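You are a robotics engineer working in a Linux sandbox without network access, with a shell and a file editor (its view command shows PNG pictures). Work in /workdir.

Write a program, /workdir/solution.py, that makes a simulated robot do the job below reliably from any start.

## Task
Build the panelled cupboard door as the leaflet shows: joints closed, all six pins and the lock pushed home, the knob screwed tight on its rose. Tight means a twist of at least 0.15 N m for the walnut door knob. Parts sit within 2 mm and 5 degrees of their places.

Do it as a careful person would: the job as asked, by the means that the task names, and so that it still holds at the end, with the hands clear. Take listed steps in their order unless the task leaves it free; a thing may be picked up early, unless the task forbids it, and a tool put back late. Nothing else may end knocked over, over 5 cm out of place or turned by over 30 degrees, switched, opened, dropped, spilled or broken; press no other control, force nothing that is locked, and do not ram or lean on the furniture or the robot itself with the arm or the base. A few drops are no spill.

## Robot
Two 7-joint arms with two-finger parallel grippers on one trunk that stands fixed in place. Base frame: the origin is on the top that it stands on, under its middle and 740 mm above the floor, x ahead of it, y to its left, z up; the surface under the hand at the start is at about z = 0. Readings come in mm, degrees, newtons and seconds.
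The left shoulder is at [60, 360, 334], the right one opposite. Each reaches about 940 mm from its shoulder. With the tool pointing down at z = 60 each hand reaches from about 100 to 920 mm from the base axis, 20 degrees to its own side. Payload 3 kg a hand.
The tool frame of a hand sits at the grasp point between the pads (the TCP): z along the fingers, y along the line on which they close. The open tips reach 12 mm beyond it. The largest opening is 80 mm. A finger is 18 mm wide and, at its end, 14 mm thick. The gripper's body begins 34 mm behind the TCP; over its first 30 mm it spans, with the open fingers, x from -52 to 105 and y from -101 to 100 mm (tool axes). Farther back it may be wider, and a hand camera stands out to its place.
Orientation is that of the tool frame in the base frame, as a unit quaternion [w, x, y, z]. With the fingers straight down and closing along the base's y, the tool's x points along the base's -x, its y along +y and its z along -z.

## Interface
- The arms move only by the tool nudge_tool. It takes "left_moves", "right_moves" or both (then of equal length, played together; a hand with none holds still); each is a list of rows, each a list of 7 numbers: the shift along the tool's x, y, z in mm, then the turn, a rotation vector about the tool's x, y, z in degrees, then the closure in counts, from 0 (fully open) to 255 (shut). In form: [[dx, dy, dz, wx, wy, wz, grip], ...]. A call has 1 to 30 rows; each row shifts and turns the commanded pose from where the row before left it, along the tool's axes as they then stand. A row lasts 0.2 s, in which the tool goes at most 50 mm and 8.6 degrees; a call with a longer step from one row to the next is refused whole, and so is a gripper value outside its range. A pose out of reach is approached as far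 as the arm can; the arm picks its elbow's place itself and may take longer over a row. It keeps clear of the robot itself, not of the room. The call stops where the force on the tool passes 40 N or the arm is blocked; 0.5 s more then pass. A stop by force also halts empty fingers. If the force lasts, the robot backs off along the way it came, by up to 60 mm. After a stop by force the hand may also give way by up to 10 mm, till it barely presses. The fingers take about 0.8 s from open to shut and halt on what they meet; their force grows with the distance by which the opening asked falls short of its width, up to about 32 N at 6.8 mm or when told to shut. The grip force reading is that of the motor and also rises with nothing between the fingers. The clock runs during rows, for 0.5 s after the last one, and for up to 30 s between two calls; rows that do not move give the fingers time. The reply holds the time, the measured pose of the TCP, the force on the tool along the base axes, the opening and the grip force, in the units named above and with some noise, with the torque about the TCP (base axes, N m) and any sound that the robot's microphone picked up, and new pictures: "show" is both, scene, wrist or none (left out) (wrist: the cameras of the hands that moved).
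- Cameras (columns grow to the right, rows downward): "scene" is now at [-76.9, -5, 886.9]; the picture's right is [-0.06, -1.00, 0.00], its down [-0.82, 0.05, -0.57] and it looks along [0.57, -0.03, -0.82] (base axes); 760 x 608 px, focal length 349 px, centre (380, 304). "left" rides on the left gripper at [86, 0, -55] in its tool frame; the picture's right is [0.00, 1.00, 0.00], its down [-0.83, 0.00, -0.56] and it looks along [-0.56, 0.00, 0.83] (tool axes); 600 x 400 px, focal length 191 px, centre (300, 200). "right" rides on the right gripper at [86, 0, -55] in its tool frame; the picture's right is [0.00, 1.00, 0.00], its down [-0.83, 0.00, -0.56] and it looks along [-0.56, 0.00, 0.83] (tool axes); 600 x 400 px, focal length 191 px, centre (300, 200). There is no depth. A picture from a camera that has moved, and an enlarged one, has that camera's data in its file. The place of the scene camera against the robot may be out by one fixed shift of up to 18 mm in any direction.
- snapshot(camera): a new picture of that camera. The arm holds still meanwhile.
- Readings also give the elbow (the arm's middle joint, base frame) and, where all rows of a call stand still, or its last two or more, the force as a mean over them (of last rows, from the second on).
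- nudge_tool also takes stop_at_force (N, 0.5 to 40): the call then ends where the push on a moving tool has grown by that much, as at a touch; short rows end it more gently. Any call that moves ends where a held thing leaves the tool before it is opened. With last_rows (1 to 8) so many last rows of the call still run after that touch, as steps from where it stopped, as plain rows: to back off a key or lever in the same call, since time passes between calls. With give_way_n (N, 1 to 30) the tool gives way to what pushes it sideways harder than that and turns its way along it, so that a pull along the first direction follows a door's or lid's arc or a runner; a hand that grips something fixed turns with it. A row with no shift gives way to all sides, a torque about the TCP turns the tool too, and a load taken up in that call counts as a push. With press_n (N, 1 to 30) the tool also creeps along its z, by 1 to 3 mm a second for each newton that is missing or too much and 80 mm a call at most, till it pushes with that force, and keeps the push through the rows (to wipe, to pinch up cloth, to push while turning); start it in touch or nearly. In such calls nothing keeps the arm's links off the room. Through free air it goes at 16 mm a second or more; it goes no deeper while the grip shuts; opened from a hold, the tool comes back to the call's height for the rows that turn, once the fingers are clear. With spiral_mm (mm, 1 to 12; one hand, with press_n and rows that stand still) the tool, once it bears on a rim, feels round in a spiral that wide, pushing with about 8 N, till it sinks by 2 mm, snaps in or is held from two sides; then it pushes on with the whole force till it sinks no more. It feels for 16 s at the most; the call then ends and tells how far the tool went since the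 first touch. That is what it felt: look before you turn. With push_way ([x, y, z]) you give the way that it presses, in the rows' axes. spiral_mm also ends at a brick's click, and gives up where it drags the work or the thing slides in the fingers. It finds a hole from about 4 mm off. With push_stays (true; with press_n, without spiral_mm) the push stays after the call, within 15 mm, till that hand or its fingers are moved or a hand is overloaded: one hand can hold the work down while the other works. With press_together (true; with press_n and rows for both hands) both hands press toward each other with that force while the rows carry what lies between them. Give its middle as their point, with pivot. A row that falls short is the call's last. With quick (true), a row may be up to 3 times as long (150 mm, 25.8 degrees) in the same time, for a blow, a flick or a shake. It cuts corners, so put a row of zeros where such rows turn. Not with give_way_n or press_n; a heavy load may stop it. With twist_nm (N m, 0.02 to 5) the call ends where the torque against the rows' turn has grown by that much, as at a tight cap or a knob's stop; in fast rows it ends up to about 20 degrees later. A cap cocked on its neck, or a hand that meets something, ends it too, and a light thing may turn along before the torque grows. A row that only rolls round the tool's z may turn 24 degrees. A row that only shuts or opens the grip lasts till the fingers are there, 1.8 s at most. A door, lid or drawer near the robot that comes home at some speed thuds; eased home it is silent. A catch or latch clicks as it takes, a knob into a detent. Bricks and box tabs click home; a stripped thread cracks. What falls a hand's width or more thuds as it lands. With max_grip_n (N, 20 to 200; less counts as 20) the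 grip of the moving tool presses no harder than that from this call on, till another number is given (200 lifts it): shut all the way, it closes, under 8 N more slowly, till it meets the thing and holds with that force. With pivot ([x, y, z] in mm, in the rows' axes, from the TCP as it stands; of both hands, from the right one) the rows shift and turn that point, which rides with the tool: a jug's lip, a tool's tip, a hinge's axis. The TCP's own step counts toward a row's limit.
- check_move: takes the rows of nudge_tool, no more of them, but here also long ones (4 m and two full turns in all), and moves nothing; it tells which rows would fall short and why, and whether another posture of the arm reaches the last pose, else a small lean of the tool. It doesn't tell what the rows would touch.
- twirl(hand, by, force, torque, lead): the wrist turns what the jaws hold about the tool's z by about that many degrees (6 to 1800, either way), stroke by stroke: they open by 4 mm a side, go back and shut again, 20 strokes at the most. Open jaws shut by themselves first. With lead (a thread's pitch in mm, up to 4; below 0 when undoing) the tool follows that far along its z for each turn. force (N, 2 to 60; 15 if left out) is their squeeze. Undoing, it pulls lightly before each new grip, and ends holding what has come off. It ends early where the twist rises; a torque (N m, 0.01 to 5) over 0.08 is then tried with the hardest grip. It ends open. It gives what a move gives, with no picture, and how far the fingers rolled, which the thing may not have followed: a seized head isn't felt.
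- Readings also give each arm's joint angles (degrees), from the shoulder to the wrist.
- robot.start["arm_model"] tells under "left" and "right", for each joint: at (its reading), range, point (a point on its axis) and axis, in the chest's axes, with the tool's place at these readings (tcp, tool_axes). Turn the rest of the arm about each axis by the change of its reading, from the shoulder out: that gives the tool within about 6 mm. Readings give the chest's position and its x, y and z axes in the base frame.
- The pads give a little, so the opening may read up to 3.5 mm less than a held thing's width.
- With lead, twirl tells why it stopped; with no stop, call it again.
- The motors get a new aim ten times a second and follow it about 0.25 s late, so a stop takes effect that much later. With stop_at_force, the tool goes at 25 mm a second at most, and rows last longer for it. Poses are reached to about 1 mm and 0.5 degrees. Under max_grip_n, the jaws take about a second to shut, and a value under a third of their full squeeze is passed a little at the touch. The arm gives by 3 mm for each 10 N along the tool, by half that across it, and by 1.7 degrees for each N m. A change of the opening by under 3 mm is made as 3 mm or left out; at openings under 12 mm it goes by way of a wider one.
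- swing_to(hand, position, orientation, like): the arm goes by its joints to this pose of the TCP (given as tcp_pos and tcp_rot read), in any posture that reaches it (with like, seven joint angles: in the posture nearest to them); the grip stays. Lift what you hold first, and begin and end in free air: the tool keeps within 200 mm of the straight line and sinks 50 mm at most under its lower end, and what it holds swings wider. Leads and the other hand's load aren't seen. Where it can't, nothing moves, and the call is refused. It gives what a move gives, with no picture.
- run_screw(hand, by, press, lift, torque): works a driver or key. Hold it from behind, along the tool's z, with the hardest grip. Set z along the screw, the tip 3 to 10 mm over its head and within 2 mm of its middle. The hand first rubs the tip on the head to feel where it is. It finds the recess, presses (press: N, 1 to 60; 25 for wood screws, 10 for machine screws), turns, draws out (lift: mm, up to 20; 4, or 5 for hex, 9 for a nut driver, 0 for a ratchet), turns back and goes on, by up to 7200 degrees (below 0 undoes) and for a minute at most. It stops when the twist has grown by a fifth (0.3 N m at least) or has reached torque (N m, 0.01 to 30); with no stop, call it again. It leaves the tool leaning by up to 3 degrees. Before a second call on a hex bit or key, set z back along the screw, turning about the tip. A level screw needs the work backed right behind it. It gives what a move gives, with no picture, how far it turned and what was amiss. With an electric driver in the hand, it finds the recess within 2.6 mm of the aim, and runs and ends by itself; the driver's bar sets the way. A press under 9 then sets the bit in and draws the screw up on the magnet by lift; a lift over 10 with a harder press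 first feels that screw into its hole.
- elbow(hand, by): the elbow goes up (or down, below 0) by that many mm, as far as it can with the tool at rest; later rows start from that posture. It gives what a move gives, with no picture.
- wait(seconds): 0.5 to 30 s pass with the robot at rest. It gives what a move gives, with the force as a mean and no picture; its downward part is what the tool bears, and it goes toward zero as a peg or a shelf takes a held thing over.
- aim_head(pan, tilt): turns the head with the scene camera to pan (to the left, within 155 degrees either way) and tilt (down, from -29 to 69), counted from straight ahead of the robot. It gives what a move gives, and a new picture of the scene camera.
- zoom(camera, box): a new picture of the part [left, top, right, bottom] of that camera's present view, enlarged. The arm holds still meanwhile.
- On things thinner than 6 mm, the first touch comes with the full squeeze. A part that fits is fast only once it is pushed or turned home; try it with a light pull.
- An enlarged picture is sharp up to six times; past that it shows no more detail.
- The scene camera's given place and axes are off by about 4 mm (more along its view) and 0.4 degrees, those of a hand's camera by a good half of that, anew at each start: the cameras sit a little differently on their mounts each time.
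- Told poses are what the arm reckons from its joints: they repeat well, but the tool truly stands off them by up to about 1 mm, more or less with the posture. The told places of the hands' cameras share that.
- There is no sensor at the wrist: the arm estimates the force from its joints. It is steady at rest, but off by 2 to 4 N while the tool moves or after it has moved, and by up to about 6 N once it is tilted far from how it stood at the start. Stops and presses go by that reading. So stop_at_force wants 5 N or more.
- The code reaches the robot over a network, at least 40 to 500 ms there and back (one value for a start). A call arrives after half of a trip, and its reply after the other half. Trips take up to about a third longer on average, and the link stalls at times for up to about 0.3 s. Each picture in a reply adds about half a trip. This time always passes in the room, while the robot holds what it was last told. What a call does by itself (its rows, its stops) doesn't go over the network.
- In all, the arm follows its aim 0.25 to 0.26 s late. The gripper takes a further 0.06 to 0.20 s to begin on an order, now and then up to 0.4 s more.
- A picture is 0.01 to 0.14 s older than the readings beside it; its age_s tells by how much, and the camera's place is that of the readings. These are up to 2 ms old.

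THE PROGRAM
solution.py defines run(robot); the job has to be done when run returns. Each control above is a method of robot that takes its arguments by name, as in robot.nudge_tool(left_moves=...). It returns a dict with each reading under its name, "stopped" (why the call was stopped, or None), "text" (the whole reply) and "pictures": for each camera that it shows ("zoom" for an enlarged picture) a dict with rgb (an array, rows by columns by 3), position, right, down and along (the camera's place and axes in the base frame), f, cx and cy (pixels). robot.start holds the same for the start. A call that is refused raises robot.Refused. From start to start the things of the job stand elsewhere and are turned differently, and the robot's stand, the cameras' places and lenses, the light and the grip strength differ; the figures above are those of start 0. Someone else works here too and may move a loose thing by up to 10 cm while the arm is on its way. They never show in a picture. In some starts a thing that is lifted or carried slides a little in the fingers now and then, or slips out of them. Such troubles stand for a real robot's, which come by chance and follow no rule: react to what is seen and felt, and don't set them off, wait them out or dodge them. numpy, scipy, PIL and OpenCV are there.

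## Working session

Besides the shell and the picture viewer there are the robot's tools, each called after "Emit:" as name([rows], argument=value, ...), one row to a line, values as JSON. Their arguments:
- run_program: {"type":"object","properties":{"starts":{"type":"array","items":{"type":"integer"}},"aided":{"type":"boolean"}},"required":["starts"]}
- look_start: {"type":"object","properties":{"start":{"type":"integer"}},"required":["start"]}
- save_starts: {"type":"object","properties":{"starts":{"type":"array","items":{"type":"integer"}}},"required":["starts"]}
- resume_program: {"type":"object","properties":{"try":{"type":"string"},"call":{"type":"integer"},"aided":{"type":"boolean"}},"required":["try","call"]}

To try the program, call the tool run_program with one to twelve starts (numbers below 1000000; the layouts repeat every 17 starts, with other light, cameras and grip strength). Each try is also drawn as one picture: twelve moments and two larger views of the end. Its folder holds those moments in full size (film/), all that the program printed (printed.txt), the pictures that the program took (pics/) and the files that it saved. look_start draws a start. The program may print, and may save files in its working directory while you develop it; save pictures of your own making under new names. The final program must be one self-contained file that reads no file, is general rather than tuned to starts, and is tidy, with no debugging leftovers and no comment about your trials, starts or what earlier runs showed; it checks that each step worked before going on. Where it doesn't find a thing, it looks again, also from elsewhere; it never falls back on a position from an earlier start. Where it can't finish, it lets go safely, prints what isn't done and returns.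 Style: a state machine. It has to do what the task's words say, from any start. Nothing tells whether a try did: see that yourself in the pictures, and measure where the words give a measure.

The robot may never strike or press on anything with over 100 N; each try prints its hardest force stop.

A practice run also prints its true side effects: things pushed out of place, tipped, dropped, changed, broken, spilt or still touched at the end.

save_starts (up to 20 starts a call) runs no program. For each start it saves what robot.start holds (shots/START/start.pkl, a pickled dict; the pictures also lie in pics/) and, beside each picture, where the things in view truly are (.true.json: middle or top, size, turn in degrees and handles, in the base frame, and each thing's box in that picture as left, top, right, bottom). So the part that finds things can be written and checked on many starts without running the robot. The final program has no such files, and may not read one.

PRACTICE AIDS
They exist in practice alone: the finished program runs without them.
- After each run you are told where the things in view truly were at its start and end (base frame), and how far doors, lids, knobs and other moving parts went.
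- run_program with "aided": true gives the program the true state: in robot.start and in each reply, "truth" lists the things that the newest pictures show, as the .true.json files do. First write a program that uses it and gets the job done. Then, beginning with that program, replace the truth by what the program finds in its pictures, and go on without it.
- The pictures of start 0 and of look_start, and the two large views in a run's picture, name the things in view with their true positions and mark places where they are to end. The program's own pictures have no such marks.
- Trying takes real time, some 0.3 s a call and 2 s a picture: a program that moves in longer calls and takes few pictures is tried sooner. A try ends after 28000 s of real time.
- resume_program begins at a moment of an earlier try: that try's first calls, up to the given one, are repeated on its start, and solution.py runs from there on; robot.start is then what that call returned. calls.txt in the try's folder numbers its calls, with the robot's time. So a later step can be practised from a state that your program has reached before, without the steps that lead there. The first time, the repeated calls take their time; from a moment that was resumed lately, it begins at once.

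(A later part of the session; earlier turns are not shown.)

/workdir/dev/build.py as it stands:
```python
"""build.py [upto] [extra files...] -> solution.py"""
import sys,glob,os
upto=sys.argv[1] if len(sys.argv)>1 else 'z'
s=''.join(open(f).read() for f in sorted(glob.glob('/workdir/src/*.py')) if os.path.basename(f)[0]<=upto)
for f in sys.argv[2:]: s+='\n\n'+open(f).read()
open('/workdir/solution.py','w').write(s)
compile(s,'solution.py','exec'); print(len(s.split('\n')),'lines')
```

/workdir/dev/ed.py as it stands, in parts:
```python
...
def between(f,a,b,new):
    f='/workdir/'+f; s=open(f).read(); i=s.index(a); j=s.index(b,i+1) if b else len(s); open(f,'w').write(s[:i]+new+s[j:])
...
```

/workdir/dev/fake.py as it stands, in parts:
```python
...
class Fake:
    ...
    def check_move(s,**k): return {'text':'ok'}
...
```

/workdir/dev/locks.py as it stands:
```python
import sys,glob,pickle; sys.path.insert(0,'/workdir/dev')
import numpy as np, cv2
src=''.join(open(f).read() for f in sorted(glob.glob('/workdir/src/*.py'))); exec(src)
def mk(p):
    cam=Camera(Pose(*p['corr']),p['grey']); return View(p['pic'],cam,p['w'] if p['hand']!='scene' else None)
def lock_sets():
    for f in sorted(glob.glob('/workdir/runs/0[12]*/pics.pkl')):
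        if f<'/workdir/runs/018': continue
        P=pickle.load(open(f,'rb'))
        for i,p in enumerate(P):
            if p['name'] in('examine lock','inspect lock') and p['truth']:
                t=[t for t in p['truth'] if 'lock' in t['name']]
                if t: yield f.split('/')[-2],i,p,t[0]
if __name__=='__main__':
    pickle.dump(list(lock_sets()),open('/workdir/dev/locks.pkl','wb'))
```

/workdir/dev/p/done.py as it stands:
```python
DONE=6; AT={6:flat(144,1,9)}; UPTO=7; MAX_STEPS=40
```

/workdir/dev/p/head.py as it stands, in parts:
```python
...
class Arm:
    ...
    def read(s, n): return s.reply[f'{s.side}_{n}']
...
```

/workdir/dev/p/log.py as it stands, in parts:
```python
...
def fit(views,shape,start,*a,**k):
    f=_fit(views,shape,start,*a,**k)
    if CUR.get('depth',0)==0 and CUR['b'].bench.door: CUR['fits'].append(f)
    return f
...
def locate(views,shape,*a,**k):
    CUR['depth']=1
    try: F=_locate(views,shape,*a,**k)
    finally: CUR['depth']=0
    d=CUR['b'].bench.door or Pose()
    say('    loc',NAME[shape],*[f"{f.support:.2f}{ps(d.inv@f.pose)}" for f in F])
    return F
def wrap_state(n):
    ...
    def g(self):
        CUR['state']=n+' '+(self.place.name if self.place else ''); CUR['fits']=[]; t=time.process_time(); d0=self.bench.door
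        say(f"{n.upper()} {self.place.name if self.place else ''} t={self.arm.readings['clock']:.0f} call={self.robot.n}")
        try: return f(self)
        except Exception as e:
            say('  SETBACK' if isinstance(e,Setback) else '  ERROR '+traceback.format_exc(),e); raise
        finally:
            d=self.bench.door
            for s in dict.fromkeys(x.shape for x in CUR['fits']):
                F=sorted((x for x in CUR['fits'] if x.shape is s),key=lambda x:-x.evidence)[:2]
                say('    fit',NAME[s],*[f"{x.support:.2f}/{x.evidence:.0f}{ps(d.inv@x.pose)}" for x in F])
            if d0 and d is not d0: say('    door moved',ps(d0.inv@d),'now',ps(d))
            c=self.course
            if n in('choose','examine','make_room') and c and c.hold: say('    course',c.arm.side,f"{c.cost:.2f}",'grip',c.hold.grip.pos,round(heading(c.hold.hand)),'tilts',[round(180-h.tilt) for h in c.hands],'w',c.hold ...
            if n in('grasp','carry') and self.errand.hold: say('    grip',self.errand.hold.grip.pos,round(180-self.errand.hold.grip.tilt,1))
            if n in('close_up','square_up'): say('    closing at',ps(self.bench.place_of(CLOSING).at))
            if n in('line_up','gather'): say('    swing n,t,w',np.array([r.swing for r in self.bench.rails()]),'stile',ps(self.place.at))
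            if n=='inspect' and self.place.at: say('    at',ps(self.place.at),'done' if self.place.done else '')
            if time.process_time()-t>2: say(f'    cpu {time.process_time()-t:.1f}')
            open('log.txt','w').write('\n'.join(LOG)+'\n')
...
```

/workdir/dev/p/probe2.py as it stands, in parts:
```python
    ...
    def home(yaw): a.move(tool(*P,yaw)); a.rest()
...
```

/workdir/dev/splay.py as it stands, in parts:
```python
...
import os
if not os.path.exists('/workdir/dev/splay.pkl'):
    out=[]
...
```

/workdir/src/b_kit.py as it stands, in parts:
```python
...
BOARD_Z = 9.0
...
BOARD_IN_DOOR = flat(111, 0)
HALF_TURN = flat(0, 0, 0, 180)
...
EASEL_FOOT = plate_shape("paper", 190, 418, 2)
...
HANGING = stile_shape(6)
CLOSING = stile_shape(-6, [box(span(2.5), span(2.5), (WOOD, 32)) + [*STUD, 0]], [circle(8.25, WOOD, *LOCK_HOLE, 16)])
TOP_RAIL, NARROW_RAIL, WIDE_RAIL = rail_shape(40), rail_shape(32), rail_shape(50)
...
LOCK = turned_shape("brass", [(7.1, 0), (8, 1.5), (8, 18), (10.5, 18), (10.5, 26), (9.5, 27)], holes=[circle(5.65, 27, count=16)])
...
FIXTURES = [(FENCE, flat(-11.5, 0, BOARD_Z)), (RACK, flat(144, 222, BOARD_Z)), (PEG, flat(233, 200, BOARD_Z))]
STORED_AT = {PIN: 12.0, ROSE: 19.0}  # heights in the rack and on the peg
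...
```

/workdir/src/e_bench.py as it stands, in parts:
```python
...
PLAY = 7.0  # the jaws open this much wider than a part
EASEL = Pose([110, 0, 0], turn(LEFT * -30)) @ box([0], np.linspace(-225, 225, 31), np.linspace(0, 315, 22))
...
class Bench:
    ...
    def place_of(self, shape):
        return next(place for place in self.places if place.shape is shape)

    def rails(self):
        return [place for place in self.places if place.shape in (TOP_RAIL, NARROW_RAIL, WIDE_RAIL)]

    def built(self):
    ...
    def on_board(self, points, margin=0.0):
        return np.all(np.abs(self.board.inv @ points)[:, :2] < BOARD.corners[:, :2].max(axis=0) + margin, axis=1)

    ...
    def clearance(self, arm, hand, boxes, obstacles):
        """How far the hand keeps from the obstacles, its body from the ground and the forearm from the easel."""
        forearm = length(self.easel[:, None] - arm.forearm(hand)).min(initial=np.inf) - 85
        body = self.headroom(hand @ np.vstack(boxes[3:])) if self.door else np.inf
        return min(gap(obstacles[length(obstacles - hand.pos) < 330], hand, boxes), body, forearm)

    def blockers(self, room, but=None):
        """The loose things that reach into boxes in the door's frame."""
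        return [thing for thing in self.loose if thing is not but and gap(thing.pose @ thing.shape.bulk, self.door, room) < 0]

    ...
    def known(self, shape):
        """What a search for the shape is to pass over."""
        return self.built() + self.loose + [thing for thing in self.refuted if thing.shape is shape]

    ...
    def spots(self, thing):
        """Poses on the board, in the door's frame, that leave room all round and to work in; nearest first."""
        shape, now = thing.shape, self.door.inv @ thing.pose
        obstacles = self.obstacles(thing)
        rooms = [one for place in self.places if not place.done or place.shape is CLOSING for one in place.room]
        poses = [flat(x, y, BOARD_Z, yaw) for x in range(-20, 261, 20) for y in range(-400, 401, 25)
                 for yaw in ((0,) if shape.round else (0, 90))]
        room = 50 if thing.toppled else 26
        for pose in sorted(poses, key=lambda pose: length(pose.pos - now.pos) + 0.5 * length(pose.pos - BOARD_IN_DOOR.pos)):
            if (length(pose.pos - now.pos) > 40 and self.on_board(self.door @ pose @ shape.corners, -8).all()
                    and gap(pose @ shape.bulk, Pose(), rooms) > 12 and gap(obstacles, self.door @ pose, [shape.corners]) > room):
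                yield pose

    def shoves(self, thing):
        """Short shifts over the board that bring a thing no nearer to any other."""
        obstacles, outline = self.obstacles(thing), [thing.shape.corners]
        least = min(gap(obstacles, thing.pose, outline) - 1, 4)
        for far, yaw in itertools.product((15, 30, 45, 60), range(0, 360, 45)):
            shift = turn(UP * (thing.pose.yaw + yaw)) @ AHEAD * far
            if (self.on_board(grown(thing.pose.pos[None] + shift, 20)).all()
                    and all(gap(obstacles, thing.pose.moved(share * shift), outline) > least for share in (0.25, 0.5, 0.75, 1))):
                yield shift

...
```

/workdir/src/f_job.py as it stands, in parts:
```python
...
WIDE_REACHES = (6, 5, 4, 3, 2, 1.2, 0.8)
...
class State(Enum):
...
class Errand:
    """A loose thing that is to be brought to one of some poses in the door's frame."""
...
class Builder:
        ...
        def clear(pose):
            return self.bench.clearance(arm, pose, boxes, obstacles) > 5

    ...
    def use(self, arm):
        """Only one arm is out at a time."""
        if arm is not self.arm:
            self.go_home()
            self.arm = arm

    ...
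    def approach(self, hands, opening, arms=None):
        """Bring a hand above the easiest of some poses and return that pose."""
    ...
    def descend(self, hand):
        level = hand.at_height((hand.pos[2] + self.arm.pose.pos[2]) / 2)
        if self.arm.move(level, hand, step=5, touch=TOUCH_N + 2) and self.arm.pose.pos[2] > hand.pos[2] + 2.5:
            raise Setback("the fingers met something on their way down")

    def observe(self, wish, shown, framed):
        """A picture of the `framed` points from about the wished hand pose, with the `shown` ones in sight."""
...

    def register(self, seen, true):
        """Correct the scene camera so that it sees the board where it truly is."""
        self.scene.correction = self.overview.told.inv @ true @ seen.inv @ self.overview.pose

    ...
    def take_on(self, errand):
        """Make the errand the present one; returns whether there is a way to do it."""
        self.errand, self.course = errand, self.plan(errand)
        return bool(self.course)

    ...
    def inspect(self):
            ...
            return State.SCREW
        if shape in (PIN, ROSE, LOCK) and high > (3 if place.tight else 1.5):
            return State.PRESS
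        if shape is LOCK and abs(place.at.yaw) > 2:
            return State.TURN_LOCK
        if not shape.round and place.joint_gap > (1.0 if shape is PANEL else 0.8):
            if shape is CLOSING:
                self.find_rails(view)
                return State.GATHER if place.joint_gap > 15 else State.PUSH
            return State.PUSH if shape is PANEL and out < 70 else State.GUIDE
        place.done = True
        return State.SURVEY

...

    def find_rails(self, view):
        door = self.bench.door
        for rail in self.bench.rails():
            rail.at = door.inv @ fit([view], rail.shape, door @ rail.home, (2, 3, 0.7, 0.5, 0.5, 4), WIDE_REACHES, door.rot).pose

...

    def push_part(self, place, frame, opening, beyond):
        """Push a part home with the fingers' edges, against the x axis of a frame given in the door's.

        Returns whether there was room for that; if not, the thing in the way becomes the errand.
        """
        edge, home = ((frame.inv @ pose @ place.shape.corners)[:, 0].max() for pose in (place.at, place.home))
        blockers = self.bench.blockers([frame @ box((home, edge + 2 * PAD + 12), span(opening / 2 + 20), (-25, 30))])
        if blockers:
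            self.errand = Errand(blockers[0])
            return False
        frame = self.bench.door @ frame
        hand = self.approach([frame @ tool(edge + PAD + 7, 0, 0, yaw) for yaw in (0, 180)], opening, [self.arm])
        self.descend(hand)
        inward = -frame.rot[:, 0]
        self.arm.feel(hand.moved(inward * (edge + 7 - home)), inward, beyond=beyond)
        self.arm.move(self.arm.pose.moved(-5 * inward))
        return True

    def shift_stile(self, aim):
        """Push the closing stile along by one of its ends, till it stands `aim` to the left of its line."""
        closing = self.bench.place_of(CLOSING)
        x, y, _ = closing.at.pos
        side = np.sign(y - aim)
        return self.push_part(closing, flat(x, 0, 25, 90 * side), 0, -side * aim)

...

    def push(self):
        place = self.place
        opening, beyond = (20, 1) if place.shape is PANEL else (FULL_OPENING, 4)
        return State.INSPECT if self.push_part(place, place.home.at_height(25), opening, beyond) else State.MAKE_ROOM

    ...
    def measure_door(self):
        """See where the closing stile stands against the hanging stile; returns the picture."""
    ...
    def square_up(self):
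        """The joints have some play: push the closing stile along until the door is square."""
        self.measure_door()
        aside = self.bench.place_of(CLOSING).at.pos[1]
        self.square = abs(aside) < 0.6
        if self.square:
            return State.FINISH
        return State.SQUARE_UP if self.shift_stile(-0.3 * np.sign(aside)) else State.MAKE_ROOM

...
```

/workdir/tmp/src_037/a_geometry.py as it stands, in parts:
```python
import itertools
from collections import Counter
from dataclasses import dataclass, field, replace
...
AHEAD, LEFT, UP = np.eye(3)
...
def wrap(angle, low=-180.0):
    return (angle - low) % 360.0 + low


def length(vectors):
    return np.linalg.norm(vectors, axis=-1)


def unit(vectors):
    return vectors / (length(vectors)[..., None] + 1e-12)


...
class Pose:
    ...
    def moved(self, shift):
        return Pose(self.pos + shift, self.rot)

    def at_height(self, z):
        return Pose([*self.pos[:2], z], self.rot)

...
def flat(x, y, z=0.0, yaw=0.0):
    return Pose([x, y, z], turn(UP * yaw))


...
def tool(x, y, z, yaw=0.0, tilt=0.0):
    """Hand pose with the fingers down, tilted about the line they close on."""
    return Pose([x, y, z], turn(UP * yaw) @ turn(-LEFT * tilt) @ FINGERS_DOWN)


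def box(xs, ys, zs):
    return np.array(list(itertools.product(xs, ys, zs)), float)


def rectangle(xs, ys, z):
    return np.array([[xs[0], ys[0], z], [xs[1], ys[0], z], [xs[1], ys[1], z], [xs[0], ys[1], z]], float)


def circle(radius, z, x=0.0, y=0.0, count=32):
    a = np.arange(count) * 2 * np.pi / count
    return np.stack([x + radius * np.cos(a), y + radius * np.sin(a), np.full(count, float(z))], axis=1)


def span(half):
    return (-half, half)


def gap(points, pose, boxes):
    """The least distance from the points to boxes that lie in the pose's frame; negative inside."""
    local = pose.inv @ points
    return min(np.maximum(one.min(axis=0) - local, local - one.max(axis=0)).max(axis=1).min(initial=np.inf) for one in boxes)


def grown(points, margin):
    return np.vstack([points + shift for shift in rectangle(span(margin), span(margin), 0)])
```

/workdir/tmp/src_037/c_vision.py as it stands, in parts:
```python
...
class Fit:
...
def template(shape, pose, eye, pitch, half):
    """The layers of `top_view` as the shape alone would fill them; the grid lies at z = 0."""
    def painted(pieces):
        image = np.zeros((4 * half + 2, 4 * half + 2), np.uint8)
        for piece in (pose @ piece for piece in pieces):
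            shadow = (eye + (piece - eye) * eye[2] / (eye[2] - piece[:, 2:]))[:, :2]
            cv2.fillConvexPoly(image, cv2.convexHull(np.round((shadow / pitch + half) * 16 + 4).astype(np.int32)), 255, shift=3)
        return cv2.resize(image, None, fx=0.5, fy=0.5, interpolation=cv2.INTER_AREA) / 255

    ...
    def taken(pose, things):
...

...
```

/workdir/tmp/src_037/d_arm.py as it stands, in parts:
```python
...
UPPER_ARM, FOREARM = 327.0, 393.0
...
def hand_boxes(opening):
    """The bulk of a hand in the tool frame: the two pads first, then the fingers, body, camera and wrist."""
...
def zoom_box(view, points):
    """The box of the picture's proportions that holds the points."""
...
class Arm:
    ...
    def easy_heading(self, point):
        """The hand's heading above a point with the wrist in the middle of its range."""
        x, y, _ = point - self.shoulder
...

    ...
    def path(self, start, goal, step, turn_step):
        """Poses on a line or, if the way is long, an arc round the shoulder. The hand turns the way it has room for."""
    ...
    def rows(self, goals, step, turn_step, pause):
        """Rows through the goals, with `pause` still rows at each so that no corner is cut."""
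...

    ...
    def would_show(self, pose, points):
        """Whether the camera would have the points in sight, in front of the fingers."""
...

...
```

```bash
cd /workdir && python3 - <<'E'
import sys; sys.path.insert(0,'/workdir/dev'); from ed import *
sub(E,'''    def rails(self):
        return [place for place in self.places if place.shape in (TOP_RAIL, NARROW_RAIL, WIDE_RAIL)]
''','''    def free_rails(self):
        """The rails whose tenons have not yet entered the closing stile's mortises."""
        rails = (place for place in self.places if place.shape in (TOP_RAIL, NARROW_RAIL, WIDE_RAIL))
        return [rail for rail in rails if (self.place_of(CLOSING).at.inv @ rail.home.pos)[0] < -80]
''')
sub(F,'''State.GATHER if place.joint_gap > 15 else State.PUSH''','''State.GATHER if bench.free_rails() else State.PUSH''')
sub(F,'''        for rail in self.bench.rails():
''','''        for rail in self.bench.free_rails():
''')
sub(F,'''    def push_part(self, place, frame, opening, beyond):
        """Push a part home with the fingers' edges, against the x axis of a frame given in the door's.
''','''    def push_part(self, place, frame, opening, beyond, goal=None):
        """Push a part home, or to a goal, with the fingers' edges, against the x axis of a frame given in the door's.
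''')
sub(F,"for pose in (place.at, place.home))\n        blockers","for pose in (place.at, goal or place.home))\n        blockers")
between(F,'    def shift_stile(self, aim):','    def push(self):','''    def shift_stile(self, by):
        """Push the closing stile to the left by one of its ends; to the right if `by` is negative."""
        closing = self.bench.place_of(CLOSING)
        frame = flat(*closing.at.pos[:2], 25, -90 * np.sign(by))
        return self.push_part(closing, frame, 0, 0.3, closing.at.moved(LEFT * by))

    def gather(self):
        """The panels may have spread the outer rails: push them back, so that all tenons can meet their mortises."""
        stalled = self.place.at.pos[0] - self.place.home.pos[0] < 24
        spread = [rail for rail in self.bench.free_rails() if -rail.groove * rail.swing > (0.3 if stalled else 1)]
        for rail in spread:
            if not self.push_part(rail, rail.home.at_height(25) @ flat(28, 0, 0, -90 * rail.groove), 0, 0):
                return State.MAKE_ROOM
        if spread:
            self.find_rails(self.measure_door())
        return State.LINE_UP

    def line_up(self):
        """Shift the closing stile so that no free tenon stands farther off its mortise than need be."""
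        misses = [rail.swing - (self.place.at @ [-13, 0, 0])[1] for rail in self.bench.free_rails()] or [0]
        by = (min(misses) + max(misses)) / 2
        return State.PUSH if abs(by) < 0.5 or self.shift_stile(by) else State.MAKE_ROOM

''')
sub(F,"self.shift_stile(-0.3 * np.sign(aside))","self.shift_stile(-aside)")
sub(L,"self.bench.rails()","self.bench.free_rails()")
E
python3 dev/build.py z dev/p/log.py dev/p/done.py
```

```text
1887 lines
```

Emit:
resume_program(try="037_start217", call=520, aided=true)

```text
start 217: the program ran to its end; ended at 808 s after 78 calls; force stops 0; side effects: none; picture: runs/040_start217/film.png
truly, at the start (base frame, mm): top door rail middle [480.0, -217.0, 19.0], turned -87.0 degrees; narrow door rail middle [480.0, -140.0, 19.0], turned 88.0 degrees; wide door rail middle [453.0, -347.0, 19.0], turned -30.0 degrees; raised walnut panel middle [458.0, 245.0, 19.0], turned 93.0 degrees; raised walnut panel middle [458.0, 350.0, 19.0], turned 86.0 degrees; closing stile middle [656.0, -104.0, 25.0], turned 91.0 degrees; red joint pin middle [562.0, 225.0, 29.0], turned 90.0 degrees; red joint pin middle [562.0, 267.0, 29.0], turned 90.0 degrees; red joint pin middle [562.0, 309.0, 29.0], turned 90.0 degrees; red joint pin middle [604.0, 225.0, 29.0], turned 90.0 degrees; red joint pin middle [604.0, 267.0, 29.0], turned 90.0 degrees; red joint pin middle [604.0, 309.0, 29.0], turned 90.0 degrees; brass lock barrel middle [580.0, 463.0, 23.0], turned -90.0 degrees; brass knob rose middle [672.0, 245.0, 21.0], turned 90.0 degrees; walnut door knob middle [709.0, 175.0, 24.0], turned -55.0 degrees; cupboard door kit board middle [550.0, 45.0, 12.0], turned 90.0 degrees
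truly, at the end (base frame, mm): top door rail middle [500.0, -44.0, 19.0], turned 90.0 degrees; narrow door rail middle [500.0, 40.0, 19.0], turned 90.0 degrees; wide door rail middle [500.0, 129.0, 19.0], turned 90.0 degrees; raised walnut panel middle [499.0, 80.0, 19.0], turned 91.0 degrees; raised walnut panel middle [500.0, 0.0, 19.0], turned 91.0 degrees; closing stile middle [562.0, 45.0, 25.0], turned 90.0 degrees; red joint pin middle [561.0, 225.0, 29.0], turned 90.0 degrees; brass lock barrel middle [579.0, 463.0, 23.0], turned -90.0 degrees; brass knob rose middle [671.0, 245.0, 21.0], turned 90.0 degrees; walnut door knob middle [708.0, 175.0, 24.0], turned -55.0 degrees
The door is built.
real 88 cpu 7
```

```bash
cd /workdir && grep "^[A-Z]\|swing n\|^    at\|TOUCH" runs/040_start217/log.txt | sed 's/  */ /g' | cut -c1-110 | sed -n '6,40p'
```

```text
INSPECT closing stile t=753 call=40
 at [141.0 1.3 9.2 y-2.2 t0] 
GATHER closing stile t=761 call=44
 swing n,t,w [-0.1] stile [141.0 1.3 9.2 y-2.2 t0]
LINE_UP closing stile t=761 call=44
 swing n,t,w [-0.1] stile [141.0 1.3 9.2 y-2.2 t0]
PUSH closing stile t=774 call=52
 #59 nudge r [151.3 -0.9 24.9] y-0 w79.6 g0 F[ 0.2 0.1 -0.2] j3=20 e484 TOUCH 
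INSPECT closing stile t=788 call=60
 at [123.9 0.2 9.2 y0.1 t0] done
SURVEY closing stile t=790 call=64
CHOOSE closing stile t=795 call=68
SQUARE_UP t=795 call=68
FINISH t=802 call=72
```

```bash
cd /workdir && python3 dev/build.py z && awk 'length>120{n++} length>130{m++} END{print n,m}' solution.py; awk 'length>120{print FILENAME":"FNR": "length}' src/*.py | tr '\n' ' '; python3 - <<'E'
import ast,re,collections
s=open('/workdir/solution.py').read(); t=ast.parse(s)
names=collections.Counter(re.findall(r'[A-Za-z_]\w*',s))
defs=set()
for n in ast.walk(t):
    if isinstance(n,(ast.FunctionDef,ast.ClassDef)): defs.add(n.name)
    if isinstance(n,ast.Name) and isinstance(n.ctx,ast.Store): defs.add(n.id)
    if isinstance(n,ast.Attribute) and isinstance(n.ctx,ast.Store): defs.add(n.attr)
    if isinstance(n,ast.alias): defs.add(n.asname or n.name)
print('\nonce:',[d for d in defs if names[d]<2])
for f in ast.walk(t):
    if isinstance(f,ast.FunctionDef):
        st={n.id for n in ast.walk(f) if isinstance(n,ast.Name) and isinstance(n.ctx,ast.Store)}|{a.arg for a in f.args.args}
        ld={n.id for n in ast.walk(f) if isinstance(n,ast.Name) and isinstance(n.ctx,ast.Load)}
        if st-ld-{'_','self'}: print(f.name,st-ld)
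E
```

```text
1783 lines
39 5
src/a_geometry.py:118: 125 src/b_kit.py:108: 127 src/b_kit.py:110: 130 src/b_kit.py:152: 122 src/c_vision.py:170: 121 src/c_vision.py:248: 128 src/c_vision.py:253: 127 src/c_vision.py:268: 135 src/c_vision.py:270: 127 src/c_vision.py:376: 121 src/d_arm.py:87: 129 src/d_arm.py:130: 124 src/e_bench.py:133: 126 src/e_bench.py:159: 124 src/e_bench.py:161: 129 src/e_bench.py:171: 129 src/e_bench.py:180: 127 src/f_job.py:116: 133 src/f_job.py:142: 134 src/f_job.py:144: 123 src/f_job.py:150: 129 src/f_job.py:180: 125 src/f_job.py:187: 121 src/f_job.py:232: 135 src/f_job.py:233: 124 src/f_job.py:234: 122 src/f_job.py:255: 121 src/f_job.py:281: 122 src/f_job.py:284: 127 src/f_job.py:329: 126 src/f_job.py:350: 128 src/f_job.py:411: 122 src/f_job.py:464: 133 src/f_job.py:566: 126 src/f_job.py:567: 127 src/f_job.py:573: 129 src/f_job.py:591: 125 src/f_job.py:663: 121 src/f_job.py:742: 122 
once: ['choose', 'close_up', 'examine', 'carry', 'gather', 'guide', 'finish', 'make_room', '__matmul__', 'square_up', 'recover', 'press', 'inspect', 'look_around', 'find_board', 'survey', 'set_down', 'line_up', 'grasp', '__post_init__', 'calibrate', 'turn_lock', 'screw']
```

```bash
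cd /workdir && awk 'length>120{print substr(FILENAME,5,1)FNR":"$0}' src/*.py
```

```text
a118:    return min(np.maximum(one.min(axis=0) - local, local - one.max(axis=0)).max(axis=1).min(initial=np.inf) for one in boxes)
b108:ROSE = turned_shape("brass", [(14, 0), (14, 2.8), (12.65, 4)], lines=[loop(circle(12.7, 4))], holes=[circle(2.9, 4, count=16)])
b110:LOCK = turned_shape("brass", [(7.1, 0), (8, 1.5), (8, 18), (10.5, 18), (10.5, 26), (9.5, 27)], holes=[circle(5.65, 27, count=16)])
b152:    room = [box((x, start_x + reach), (y - side, y + side), (0, 60)), box(finger_xs, (y - fingers, y + fingers), (0, 60))]
c170:    best = (np.arange(len(points)), np.argmax(merit * (here + 8) ** 0.5 * np.exp(-0.5 * (offsets / limit) ** 2), axis=1))
c248:            cv2.fillConvexPoly(image, cv2.convexHull(np.round((shadow / pitch + half) * 16 + 4).astype(np.int32)), 255, shift=3)
c253:    top = inside if shape.round else painted([solid[solid[:, 2] == solid[:, 2].max()] for solid in shape.solids]) * (1 - holes)
c268:    yaws = [0] if shape.round and upright else np.linspace(0, 360 if shape.round else 180, int(shape.size / pitch) + 2, endpoint=False)
c270:    scores = [cv2.matchTemplate(layers, template(shape, pose, plane.inv @ eye, pitch, margin), cv2.TM_CCORR) for pose in poses]
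c376:    face = np.dstack([np.outer(np.cos(angles), radii), np.outer(np.sin(angles), radii), np.full((180, 10), LOCK.height)])
d87:        return np.linspace(wrist, wrist + along * line + max(0, FOREARM ** 2 - along ** 2) ** 0.5 * unit(UP - line[2] * line), 6)
d130:            return "fall short" not in self.robot.check_move(**{f"{self.side}_moves": self.rows(goals, 160, 60, 0)})["text"]
e133:        return [thing for thing in self.loose if thing is not but and gap(thing.pose @ thing.shape.bulk, self.door, room) < 0]
e159:        for pose in sorted(poses, key=lambda pose: length(pose.pos - now.pos) + 0.5 * length(pose.pos - BOARD_IN_DOOR.pos)):
e161:                    and gap(pose @ shape.bulk, Pose(), rooms) > 12 and gap(obstacles, self.door @ pose, [shape.corners]) > room):
e171:                    and all(gap(obstacles, thing.pose.moved(share * shift), outline) > least for share in (0.25, 0.5, 0.75, 1))):
e180:            self.loose += locate(views, shape, zones, 130, (STORED_AT.get(shape, BOARD_Z),), missing[shape], self.known(shape))
f116:            way = [rise] * bool(rise.pos[2] > start.pos[2] + 1) + [end] + [goal] * bool(end.pos[2] > goal.pos[2] + 1 and clear(goal))
f142:            cost = course.cost + sum(map(arm.strain, course.hands)) + np.abs(np.diff(rolls)).sum() / 240 + 0.3 * (arm is not self.arm)
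f144:                room = min(self.bench.clearance(arm, hand, hand_boxes(course.opening), obstacles) for hand in course.hands)
f150:            if course.arm.reaches(*(pose for hand in course.hands for pose in (hand.moved(UP * 50), hand, hand.moved(UP * 50)))):
f180:                  if cost < np.inf and arm.would_show(hand, shown) and self.bench.clearance(arm, hand, boxes, obstacles) > 8)
f187:        boxes = (zoom_box(self.overview, board @ rectangle(span(255), (-20 * side, 520 * side), 10)) for side in (1, -1))
f232:        bench.door = max(doors, key=lambda door: sum(fit(tiles, shape, door @ pose, (2,) * 6).support for shape, pose in FIXTURES[:2]))
f233:        feet = locate([self.overview], EASEL_FOOT, [bench.door @ flat(-250, 0)], 250, (0,), spread=(30, 30, 1, 0.5, 0.5, 8))
f234:        easels = [foot.pose if abs(wrap(foot.pose.yaw - bench.door.yaw)) < 90 else foot.pose @ HALF_TURN for foot in feet]
f255:                fits += [one for one in locate([view], HANGING, [stile], 45) if abs(wrap(one.pose.yaw - stile.yaw)) < 20]
f281:            arm = min(self.arms, key=lambda arm: abs(length(zone.pos - arm.shoulder) - 560) + 100 * (arm is not self.arm))
f284:            view = self.observe(tool(*zone.pos[:2], 200, arm.easy_heading(zone.pos)), zone @ grown(np.zeros((1, 3)), 60), area)
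f329:        if any(not bench.blockers(place.room, thing) and self.take_on(Errand(thing, place.goals, place)) for thing in things):
f350:        """Put a thing aside that is in the way or lies awkwardly; if no finger fits beside it, move a neighbour or shove it."""
f411:        """Look at a thing from above the hand's pose, at a turned one from two sides, and if need be from yet another."""
f464:        unmoved, *others = (fit([view], shape, held.moved(hand.rot @ shift), spread, WIDE_REACHES[2:], hand.rot) for shift in shifts)
f566:        starts = (door @ place.home.moved(AHEAD * out) for out in np.arange(0, place.start.pos[0] - place.home.pos[0] + 8, 6))
f567:        return max((fit([view], place.shape, start, (6, 3, 0.7, 0.5, 0.5, 3), WIDE_REACHES[2:], door.rot) for start in starts),
f573:            rail.at = door.inv @ fit([view], rail.shape, door @ rail.home, (2, 3, 0.7, 0.5, 0.5, 4), WIDE_REACHES, door.rot).pose
f591:                out = max((line.pos - arm.pose.pos) @ inward + 3 * bool(aside), back.pos[0] - end.pos[0] if not aside else 0)
f663:        self.descend(self.approach([tool(*centre, door.yaw + yaw) for yaw in (0, 180)], place.shape.width + PLAY, [arm]))
f742:            self.errand = Errand(errand.thing, [self.bench.door.inv @ errand.hold.part], hold=errand.hold, returning=True)
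```

```bash
cd /workdir && cp -r src tmp/src_040 && python3 - <<'E'
import sys; sys.path.insert(0,'/workdir/dev'); from ed import *
sub(A,'import itertools\n','''"""Builds the panelled cupboard door: rails, panels, closing stile, pins, rose, lock and knob.

The scene camera finds the kit board and the loose parts, and a hand's camera looks at each part again just before
it is taken. Parts are set down and pushed home by touch; a picture then tells whether they sit where they belong.
`Builder`, at the end of the file, is the state machine.
"""

import itertools
''')
sub(A,'''    return min(np.maximum(one.min(axis=0) - local, local - one.max(axis=0)).max(axis=1).min(initial=np.inf) for one in boxes)
''','''    outside = (np.maximum(one.min(axis=0) - local, local - one.max(axis=0)).max(axis=1) for one in boxes)
    return min(distances.min(initial=np.inf) for distances in outside)
''')
sub(B,'''(12.65, 4)], lines=''','''(12.65, 4)],
                    lines=''')
sub(B,'''(9.5, 27)], holes=''','''(9.5, 27)],
                    holes=''')
sub(B,'''(0, 60)), box(finger_xs''','''(0, 60)),
            box(finger_xs''')
sub(C,'''    best = (np.arange(len(points)), np.argmax(merit * (here + 8) ** 0.5 * np.exp(-0.5 * (offsets / limit) ** 2), axis=1))
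''','''    nearness = np.exp(-0.5 * (offsets / limit) ** 2)
    best = (np.arange(len(points)), np.argmax(merit * (here + 8) ** 0.5 * nearness, axis=1))
''')
sub(C,'''            cv2.fillConvexPoly(image, cv2.convexHull(np.round((shadow / pitch + half) * 16 + 4).astype(np.int32)), 255, shift=3)
''','''            outline = cv2.convexHull(np.round((shadow / pitch + half) * 16 + 4).astype(np.int32))
            cv2.fillConvexPoly(image, outline, 255, shift=3)
''')
sub(C,'''    top = inside if shape.round else painted([solid[solid[:, 2] == solid[:, 2].max()] for solid in shape.solids]) * (1 - holes)
''','''    faces = [solid[solid[:, 2] == solid[:, 2].max()] for solid in shape.solids]
    top = inside if shape.round else painted(faces) * (1 - holes)
''')
sub(C,'''    yaws = [0] if shape.round and upright else np.linspace(0, 360 if shape.round else 180, int(shape.size / pitch) + 2, endpoint=False)
''','''    count = 1 if shape.round and upright else int(shape.size / pitch) + 2
    yaws = np.linspace(0, 360 if shape.round else 180, count, endpoint=False)
''')
sub(C,'''    scores = [cv2.matchTemplate(layers, template(shape, pose, plane.inv @ eye, pitch, margin), cv2.TM_CCORR) for pose in poses]
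''','''    templates = (template(shape, pose, plane.inv @ eye, pitch, margin) for pose in poses)
    scores = [cv2.matchTemplate(layers, one, cv2.TM_CCORR) for one in templates]
''')
sub(C,'''    face = np.dstack([np.outer(np.cos(angles), radii), np.outer(np.sin(angles), radii), np.full((180, 10), LOCK.height)])
''','''    face = circle(1, 0, count=360)[:180, None] * radii[:, None] + UP * LOCK.height
''')
sub(D,'''        return np.linspace(wrist, wrist + along * line + max(0, FOREARM ** 2 - along ** 2) ** 0.5 * unit(UP - line[2] * line), 6)
''','''        raised = max(0, FOREARM ** 2 - along ** 2) ** 0.5 * unit(UP - line[2] * line)
        return np.linspace(wrist, wrist + along * line + raised, 6)
''')
sub(D,'''        try:
            return "fall short" not in self.robot.check_move(**{f"{self.side}_moves": self.rows(goals, 160, 60, 0)})["text"]
''','''        rows = self.rows(goals, 160, 60, 0)
        try:
            return "fall short" not in self.robot.check_move(**{f"{self.side}_moves": rows})["text"]
''')
sub(E,'''        return [thing for thing in self.loose if thing is not but and gap(''','''        return [thing for thing in self.loose
                if thing is not but and gap(''')
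sub(E,'''        room = 50 if thing.toppled else 26
        for pose in sorted(poses, key=lambda pose: length(pose.pos - now.pos) + 0.5 * length(pose.pos - BOARD_IN_DOOR.pos)):
''','''        poses.sort(key=lambda pose: length(pose.pos - now.pos) + 0.5 * length(pose.pos - BOARD_IN_DOOR.pos))
        room = 50 if thing.toppled else 26
        for pose in poses:
''')
sub(E,'''rooms) > 12 and gap(''','''rooms) > 12
                    and gap(''')
sub(E,'''            if (self.on_board(grown(thing.pose.pos[None] + shift, 20)).all()
                    and all(gap(obstacles, thing.pose.moved(share * shift), outline) > least for share in (0.25, 0.5, 0.75, 1))):
''','''            way = (thing.pose.moved(share * shift) for share in (0.25, 0.5, 0.75, 1))
            if (self.on_board(grown(thing.pose.pos[None] + shift, 20)).all()
                    and all(gap(obstacles, pose, outline) > least for pose in way)):
''')
sub(E,'''            self.loose += locate(views, shape, zones, 130, (STORED_AT.get(shape, BOARD_Z),), missing[shape], self.known(shape))
''','''            floor = STORED_AT.get(shape, BOARD_Z)
            self.loose += locate(views, shape, zones, 130, (floor,), missing[shape], self.known(shape))
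''')
sub(F,'''            way = [rise] * bool(rise.pos[2] > start.pos[2] + 1) + [end] + [goal] * bool(end.pos[2] > goal.pos[2] + 1 and clear(goal))
''','''            way = [rise, end] if rise.pos[2] > start.pos[2] + 1 else [end]
            if end.pos[2] > goal.pos[2] + 1 and clear(goal):
                way.append(goal)
''')
sub(F,'''            cost = course.cost + sum(map(arm.strain, course.hands)) + np.abs(np.diff(rolls)).sum() / 240 + 0.3 * (arm is not self.arm)
            if cost < np.inf:
                room = min(self.bench.clearance(arm, hand, hand_boxes(course.opening), obstacles) for hand in course.hands)
''','''            effort = sum(map(arm.strain, course.hands)) + np.abs(np.diff(rolls)).sum() / 240
            cost = course.cost + effort + 0.3 * (arm is not self.arm)
            if cost < np.inf:
                boxes = hand_boxes(course.opening)
                room = min(self.bench.clearance(arm, hand, boxes, obstacles) for hand in course.hands)
''')
sub(F,'''(pose for hand in course.hands for pose in (hand.moved(UP * 50), hand, hand.moved(UP * 50)))''','''(hand.moved(UP * high) for hand in course.hands for high in (50, 0, 50))''')
sub(F,'''                  if cost < np.inf and arm.would_show(hand, shown) and self''','''                  if cost < np.inf and arm.would_show(hand, shown)
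                  and self''')
sub(F,'''        boxes = (zoom_box(self.overview, board @ rectangle(span(255), (-20 * side, 520 * side), 10)) for side in (1, -1))
''','''        halves = (board @ rectangle(span(255), (-20 * side, 520 * side), 10) for side in (1, -1))
        boxes = (zoom_box(self.overview, half) for half in halves)
''')
between(F,'        bench.door = max(doors, key=','    def register(','''        bench.door = max(doors, key=lambda door: sum(fit(tiles, shape, door @ pose, (2,) * 6).support
                                                     for shape, pose in FIXTURES[:2]))
        self.find_easel()
        return State.SURVEY if self.calibrated else State.CALIBRATE

    def find_easel(self):
        """Find the easel with the leaflet; if it cannot be made out, all the room behind the board is left to it."""
        door = self.bench.door
        feet = locate([self.overview], EASEL_FOOT, [door @ flat(-250, 0)], 250, (0,), spread=(30, 30, 1, 0.5, 0.5, 8))
        easels = [foot.pose if abs(wrap(foot.pose.yaw - door.yaw)) < 90 else foot.pose @ HALF_TURN for foot in feet]
        self.bench.easel = np.vstack([pose @ EASEL for pose in easels or [door @ flat(-185, y) for y in span(120)]])

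''')
sub(F,'''                fits += [one for one in locate([view], HANGING, [stile], 45) if abs(wrap(one.pose.yaw - stile.yaw)) < 20]
''','''                found = locate([view], HANGING, [stile], 45)
                fits += [one for one in found if abs(wrap(one.pose.yaw - stile.yaw)) < 20]
''')
sub(F,'''            arm = min(self.arms, key=lambda arm: abs(length(zone.pos - arm.shoulder) - 560) + 100 * (arm is not self.arm))
            self.use(arm)
            area = zone @ grown(np.zeros((1, 3)), 90 + shape.size)
            view = self.observe(tool(*zone.pos[:2], 200, arm.easy_heading(zone.pos)), zone @ grown(np.zeros((1, 3)), 60), area)
''','''            efforts = [abs(length(zone.pos - arm.shoulder) - 560) + 100 * (arm is not self.arm) for arm in self.arms]
            self.use(self.arms[np.argmin(efforts)])
            shown, framed = (zone @ rectangle(span(half), span(half), 0) for half in (60, 90 + shape.size))
            view = self.observe(tool(*zone.pos[:2], 200, self.arm.easy_heading(zone.pos)), shown, framed)
''')
sub(F,'''        if any(not bench.blockers(place.room, thing) and self.take_on(Errand(thing, place.goals, place)) for thing in things):
            return State.EXAMINE
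''','''        for thing in things:
            if not bench.blockers(place.room, thing) and self.take_on(Errand(thing, place.goals, place)):
                return State.EXAMINE
''')
sub(F,'''"""Put a thing aside that is in the way or lies awkwardly; if no finger fits beside it, move a neighbour or shove it."""''','''"""Put aside what is in the way or lies awkwardly; if no finger fits beside it, move a neighbour or shove it."""''')
sub(F,'''"""Look at a thing from above the hand's pose, at a turned one from two sides, and if need be from yet another."""''','''"""Look at a thing from above the hand's pose, at a turned one from two sides, and if need be from another."""''')
sub(F,'''        unmoved, *others = (fit([view], shape, held.moved(hand.rot @ shift), spread, WIDE_REACHES[2:], hand.rot) for shift in shifts)
''','''        starts = (held.moved(hand.rot @ shift) for shift in shifts)
        unmoved, *others = (fit([view], shape, start, spread, WIDE_REACHES[2:], hand.rot) for start in starts)
''')
between(F,'        starts = (door @ place.home.moved(AHEAD * out)','    def find_rails(','''        outs = np.arange(0, place.start.pos[0] - place.home.pos[0] + 8, 6)
        starts = (door @ place.home.moved(AHEAD * out) for out in outs)
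        fits = (fit([view], place.shape, start, (6, 3, 0.7, 0.5, 0.5, 3), WIDE_REACHES[2:], door.rot) for start in starts)
        return max(fits, key=lambda one: one.evidence)

''')
sub(F,'''        fits = (fit([view], place.shape, start, (6, 3, 0.7, 0.5, 0.5, 3), WIDE_REACHES[2:], door.rot) for start in starts)
''','''        spread = (6, 3, 0.7, 0.5, 0.5, 3)
        fits = (fit([view], place.shape, start, spread, WIDE_REACHES[2:], door.rot) for start in starts)
''')
sub(F,'''            rail.at = door.inv @ fit([view], rail.shape, door @ rail.home, (2, 3, 0.7, 0.5, 0.5, 4), WIDE_REACHES, door.rot).pose
''','''            seen = fit([view], rail.shape, door @ rail.home, (2, 3, 0.7, 0.5, 0.5, 4), WIDE_REACHES, door.rot)
            rail.at = door.inv @ seen.pose
''')
sub(F,'''                out = max((line.pos - arm.pose.pos) @ inward + 3 * bool(aside), back.pos[0] - end.pos[0] if not aside else 0)
''','''                out = (line.pos - arm.pose.pos) @ inward
                out = max(out + 3, 0) if aside else max(out, back.pos[0] - end.pos[0])
''')
sub(F,'''        self.descend(self.approach([tool(*centre, door.yaw + yaw) for yaw in (0, 180)], place.shape.width + PLAY, [arm]))
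''','''        hands = [tool(*centre, door.yaw + yaw) for yaw in (0, 180)]
        self.descend(self.approach(hands, place.shape.width + PLAY, [arm]))
''')
sub(F,'''            self.errand = Errand(errand.thing, [self.bench.door.inv @ errand.hold.part], hold=errand.hold, returning=True)
''','''            origin = self.bench.door.inv @ errand.hold.part
            self.errand = Errand(errand.thing, [origin], hold=errand.hold, returning=True)
''')
E
awk 'length>120{print substr(FILENAME,5,1)FNR":"$0}' src/*.py; python3 dev/build.py z; cd dev; python3 - <<'E'
from locks import *
a,r=np.radians(np.arange(180)), np.r_[-3:-1:5j, 1:3:5j]
print(abs(np.dstack([np.outer(np.cos(a), r), np.outer(np.sin(a), r), np.full((180, 10), LOCK.height)])-(circle(1, 0, count=360)[:180, None] * r[:, None] + UP * LOCK.height)).max())
E
python3 surv.py 0 2 | tail -5; cd ..; python3 dev/build.py z dev/p/log.py
```

```text
1826 lines
1.3322676295501878e-15
025_start6 11.4s
031_start103 11.4s
031_start108 11.7s
031_start113 12.2s
031_start117 9.8s
1927 lines
```

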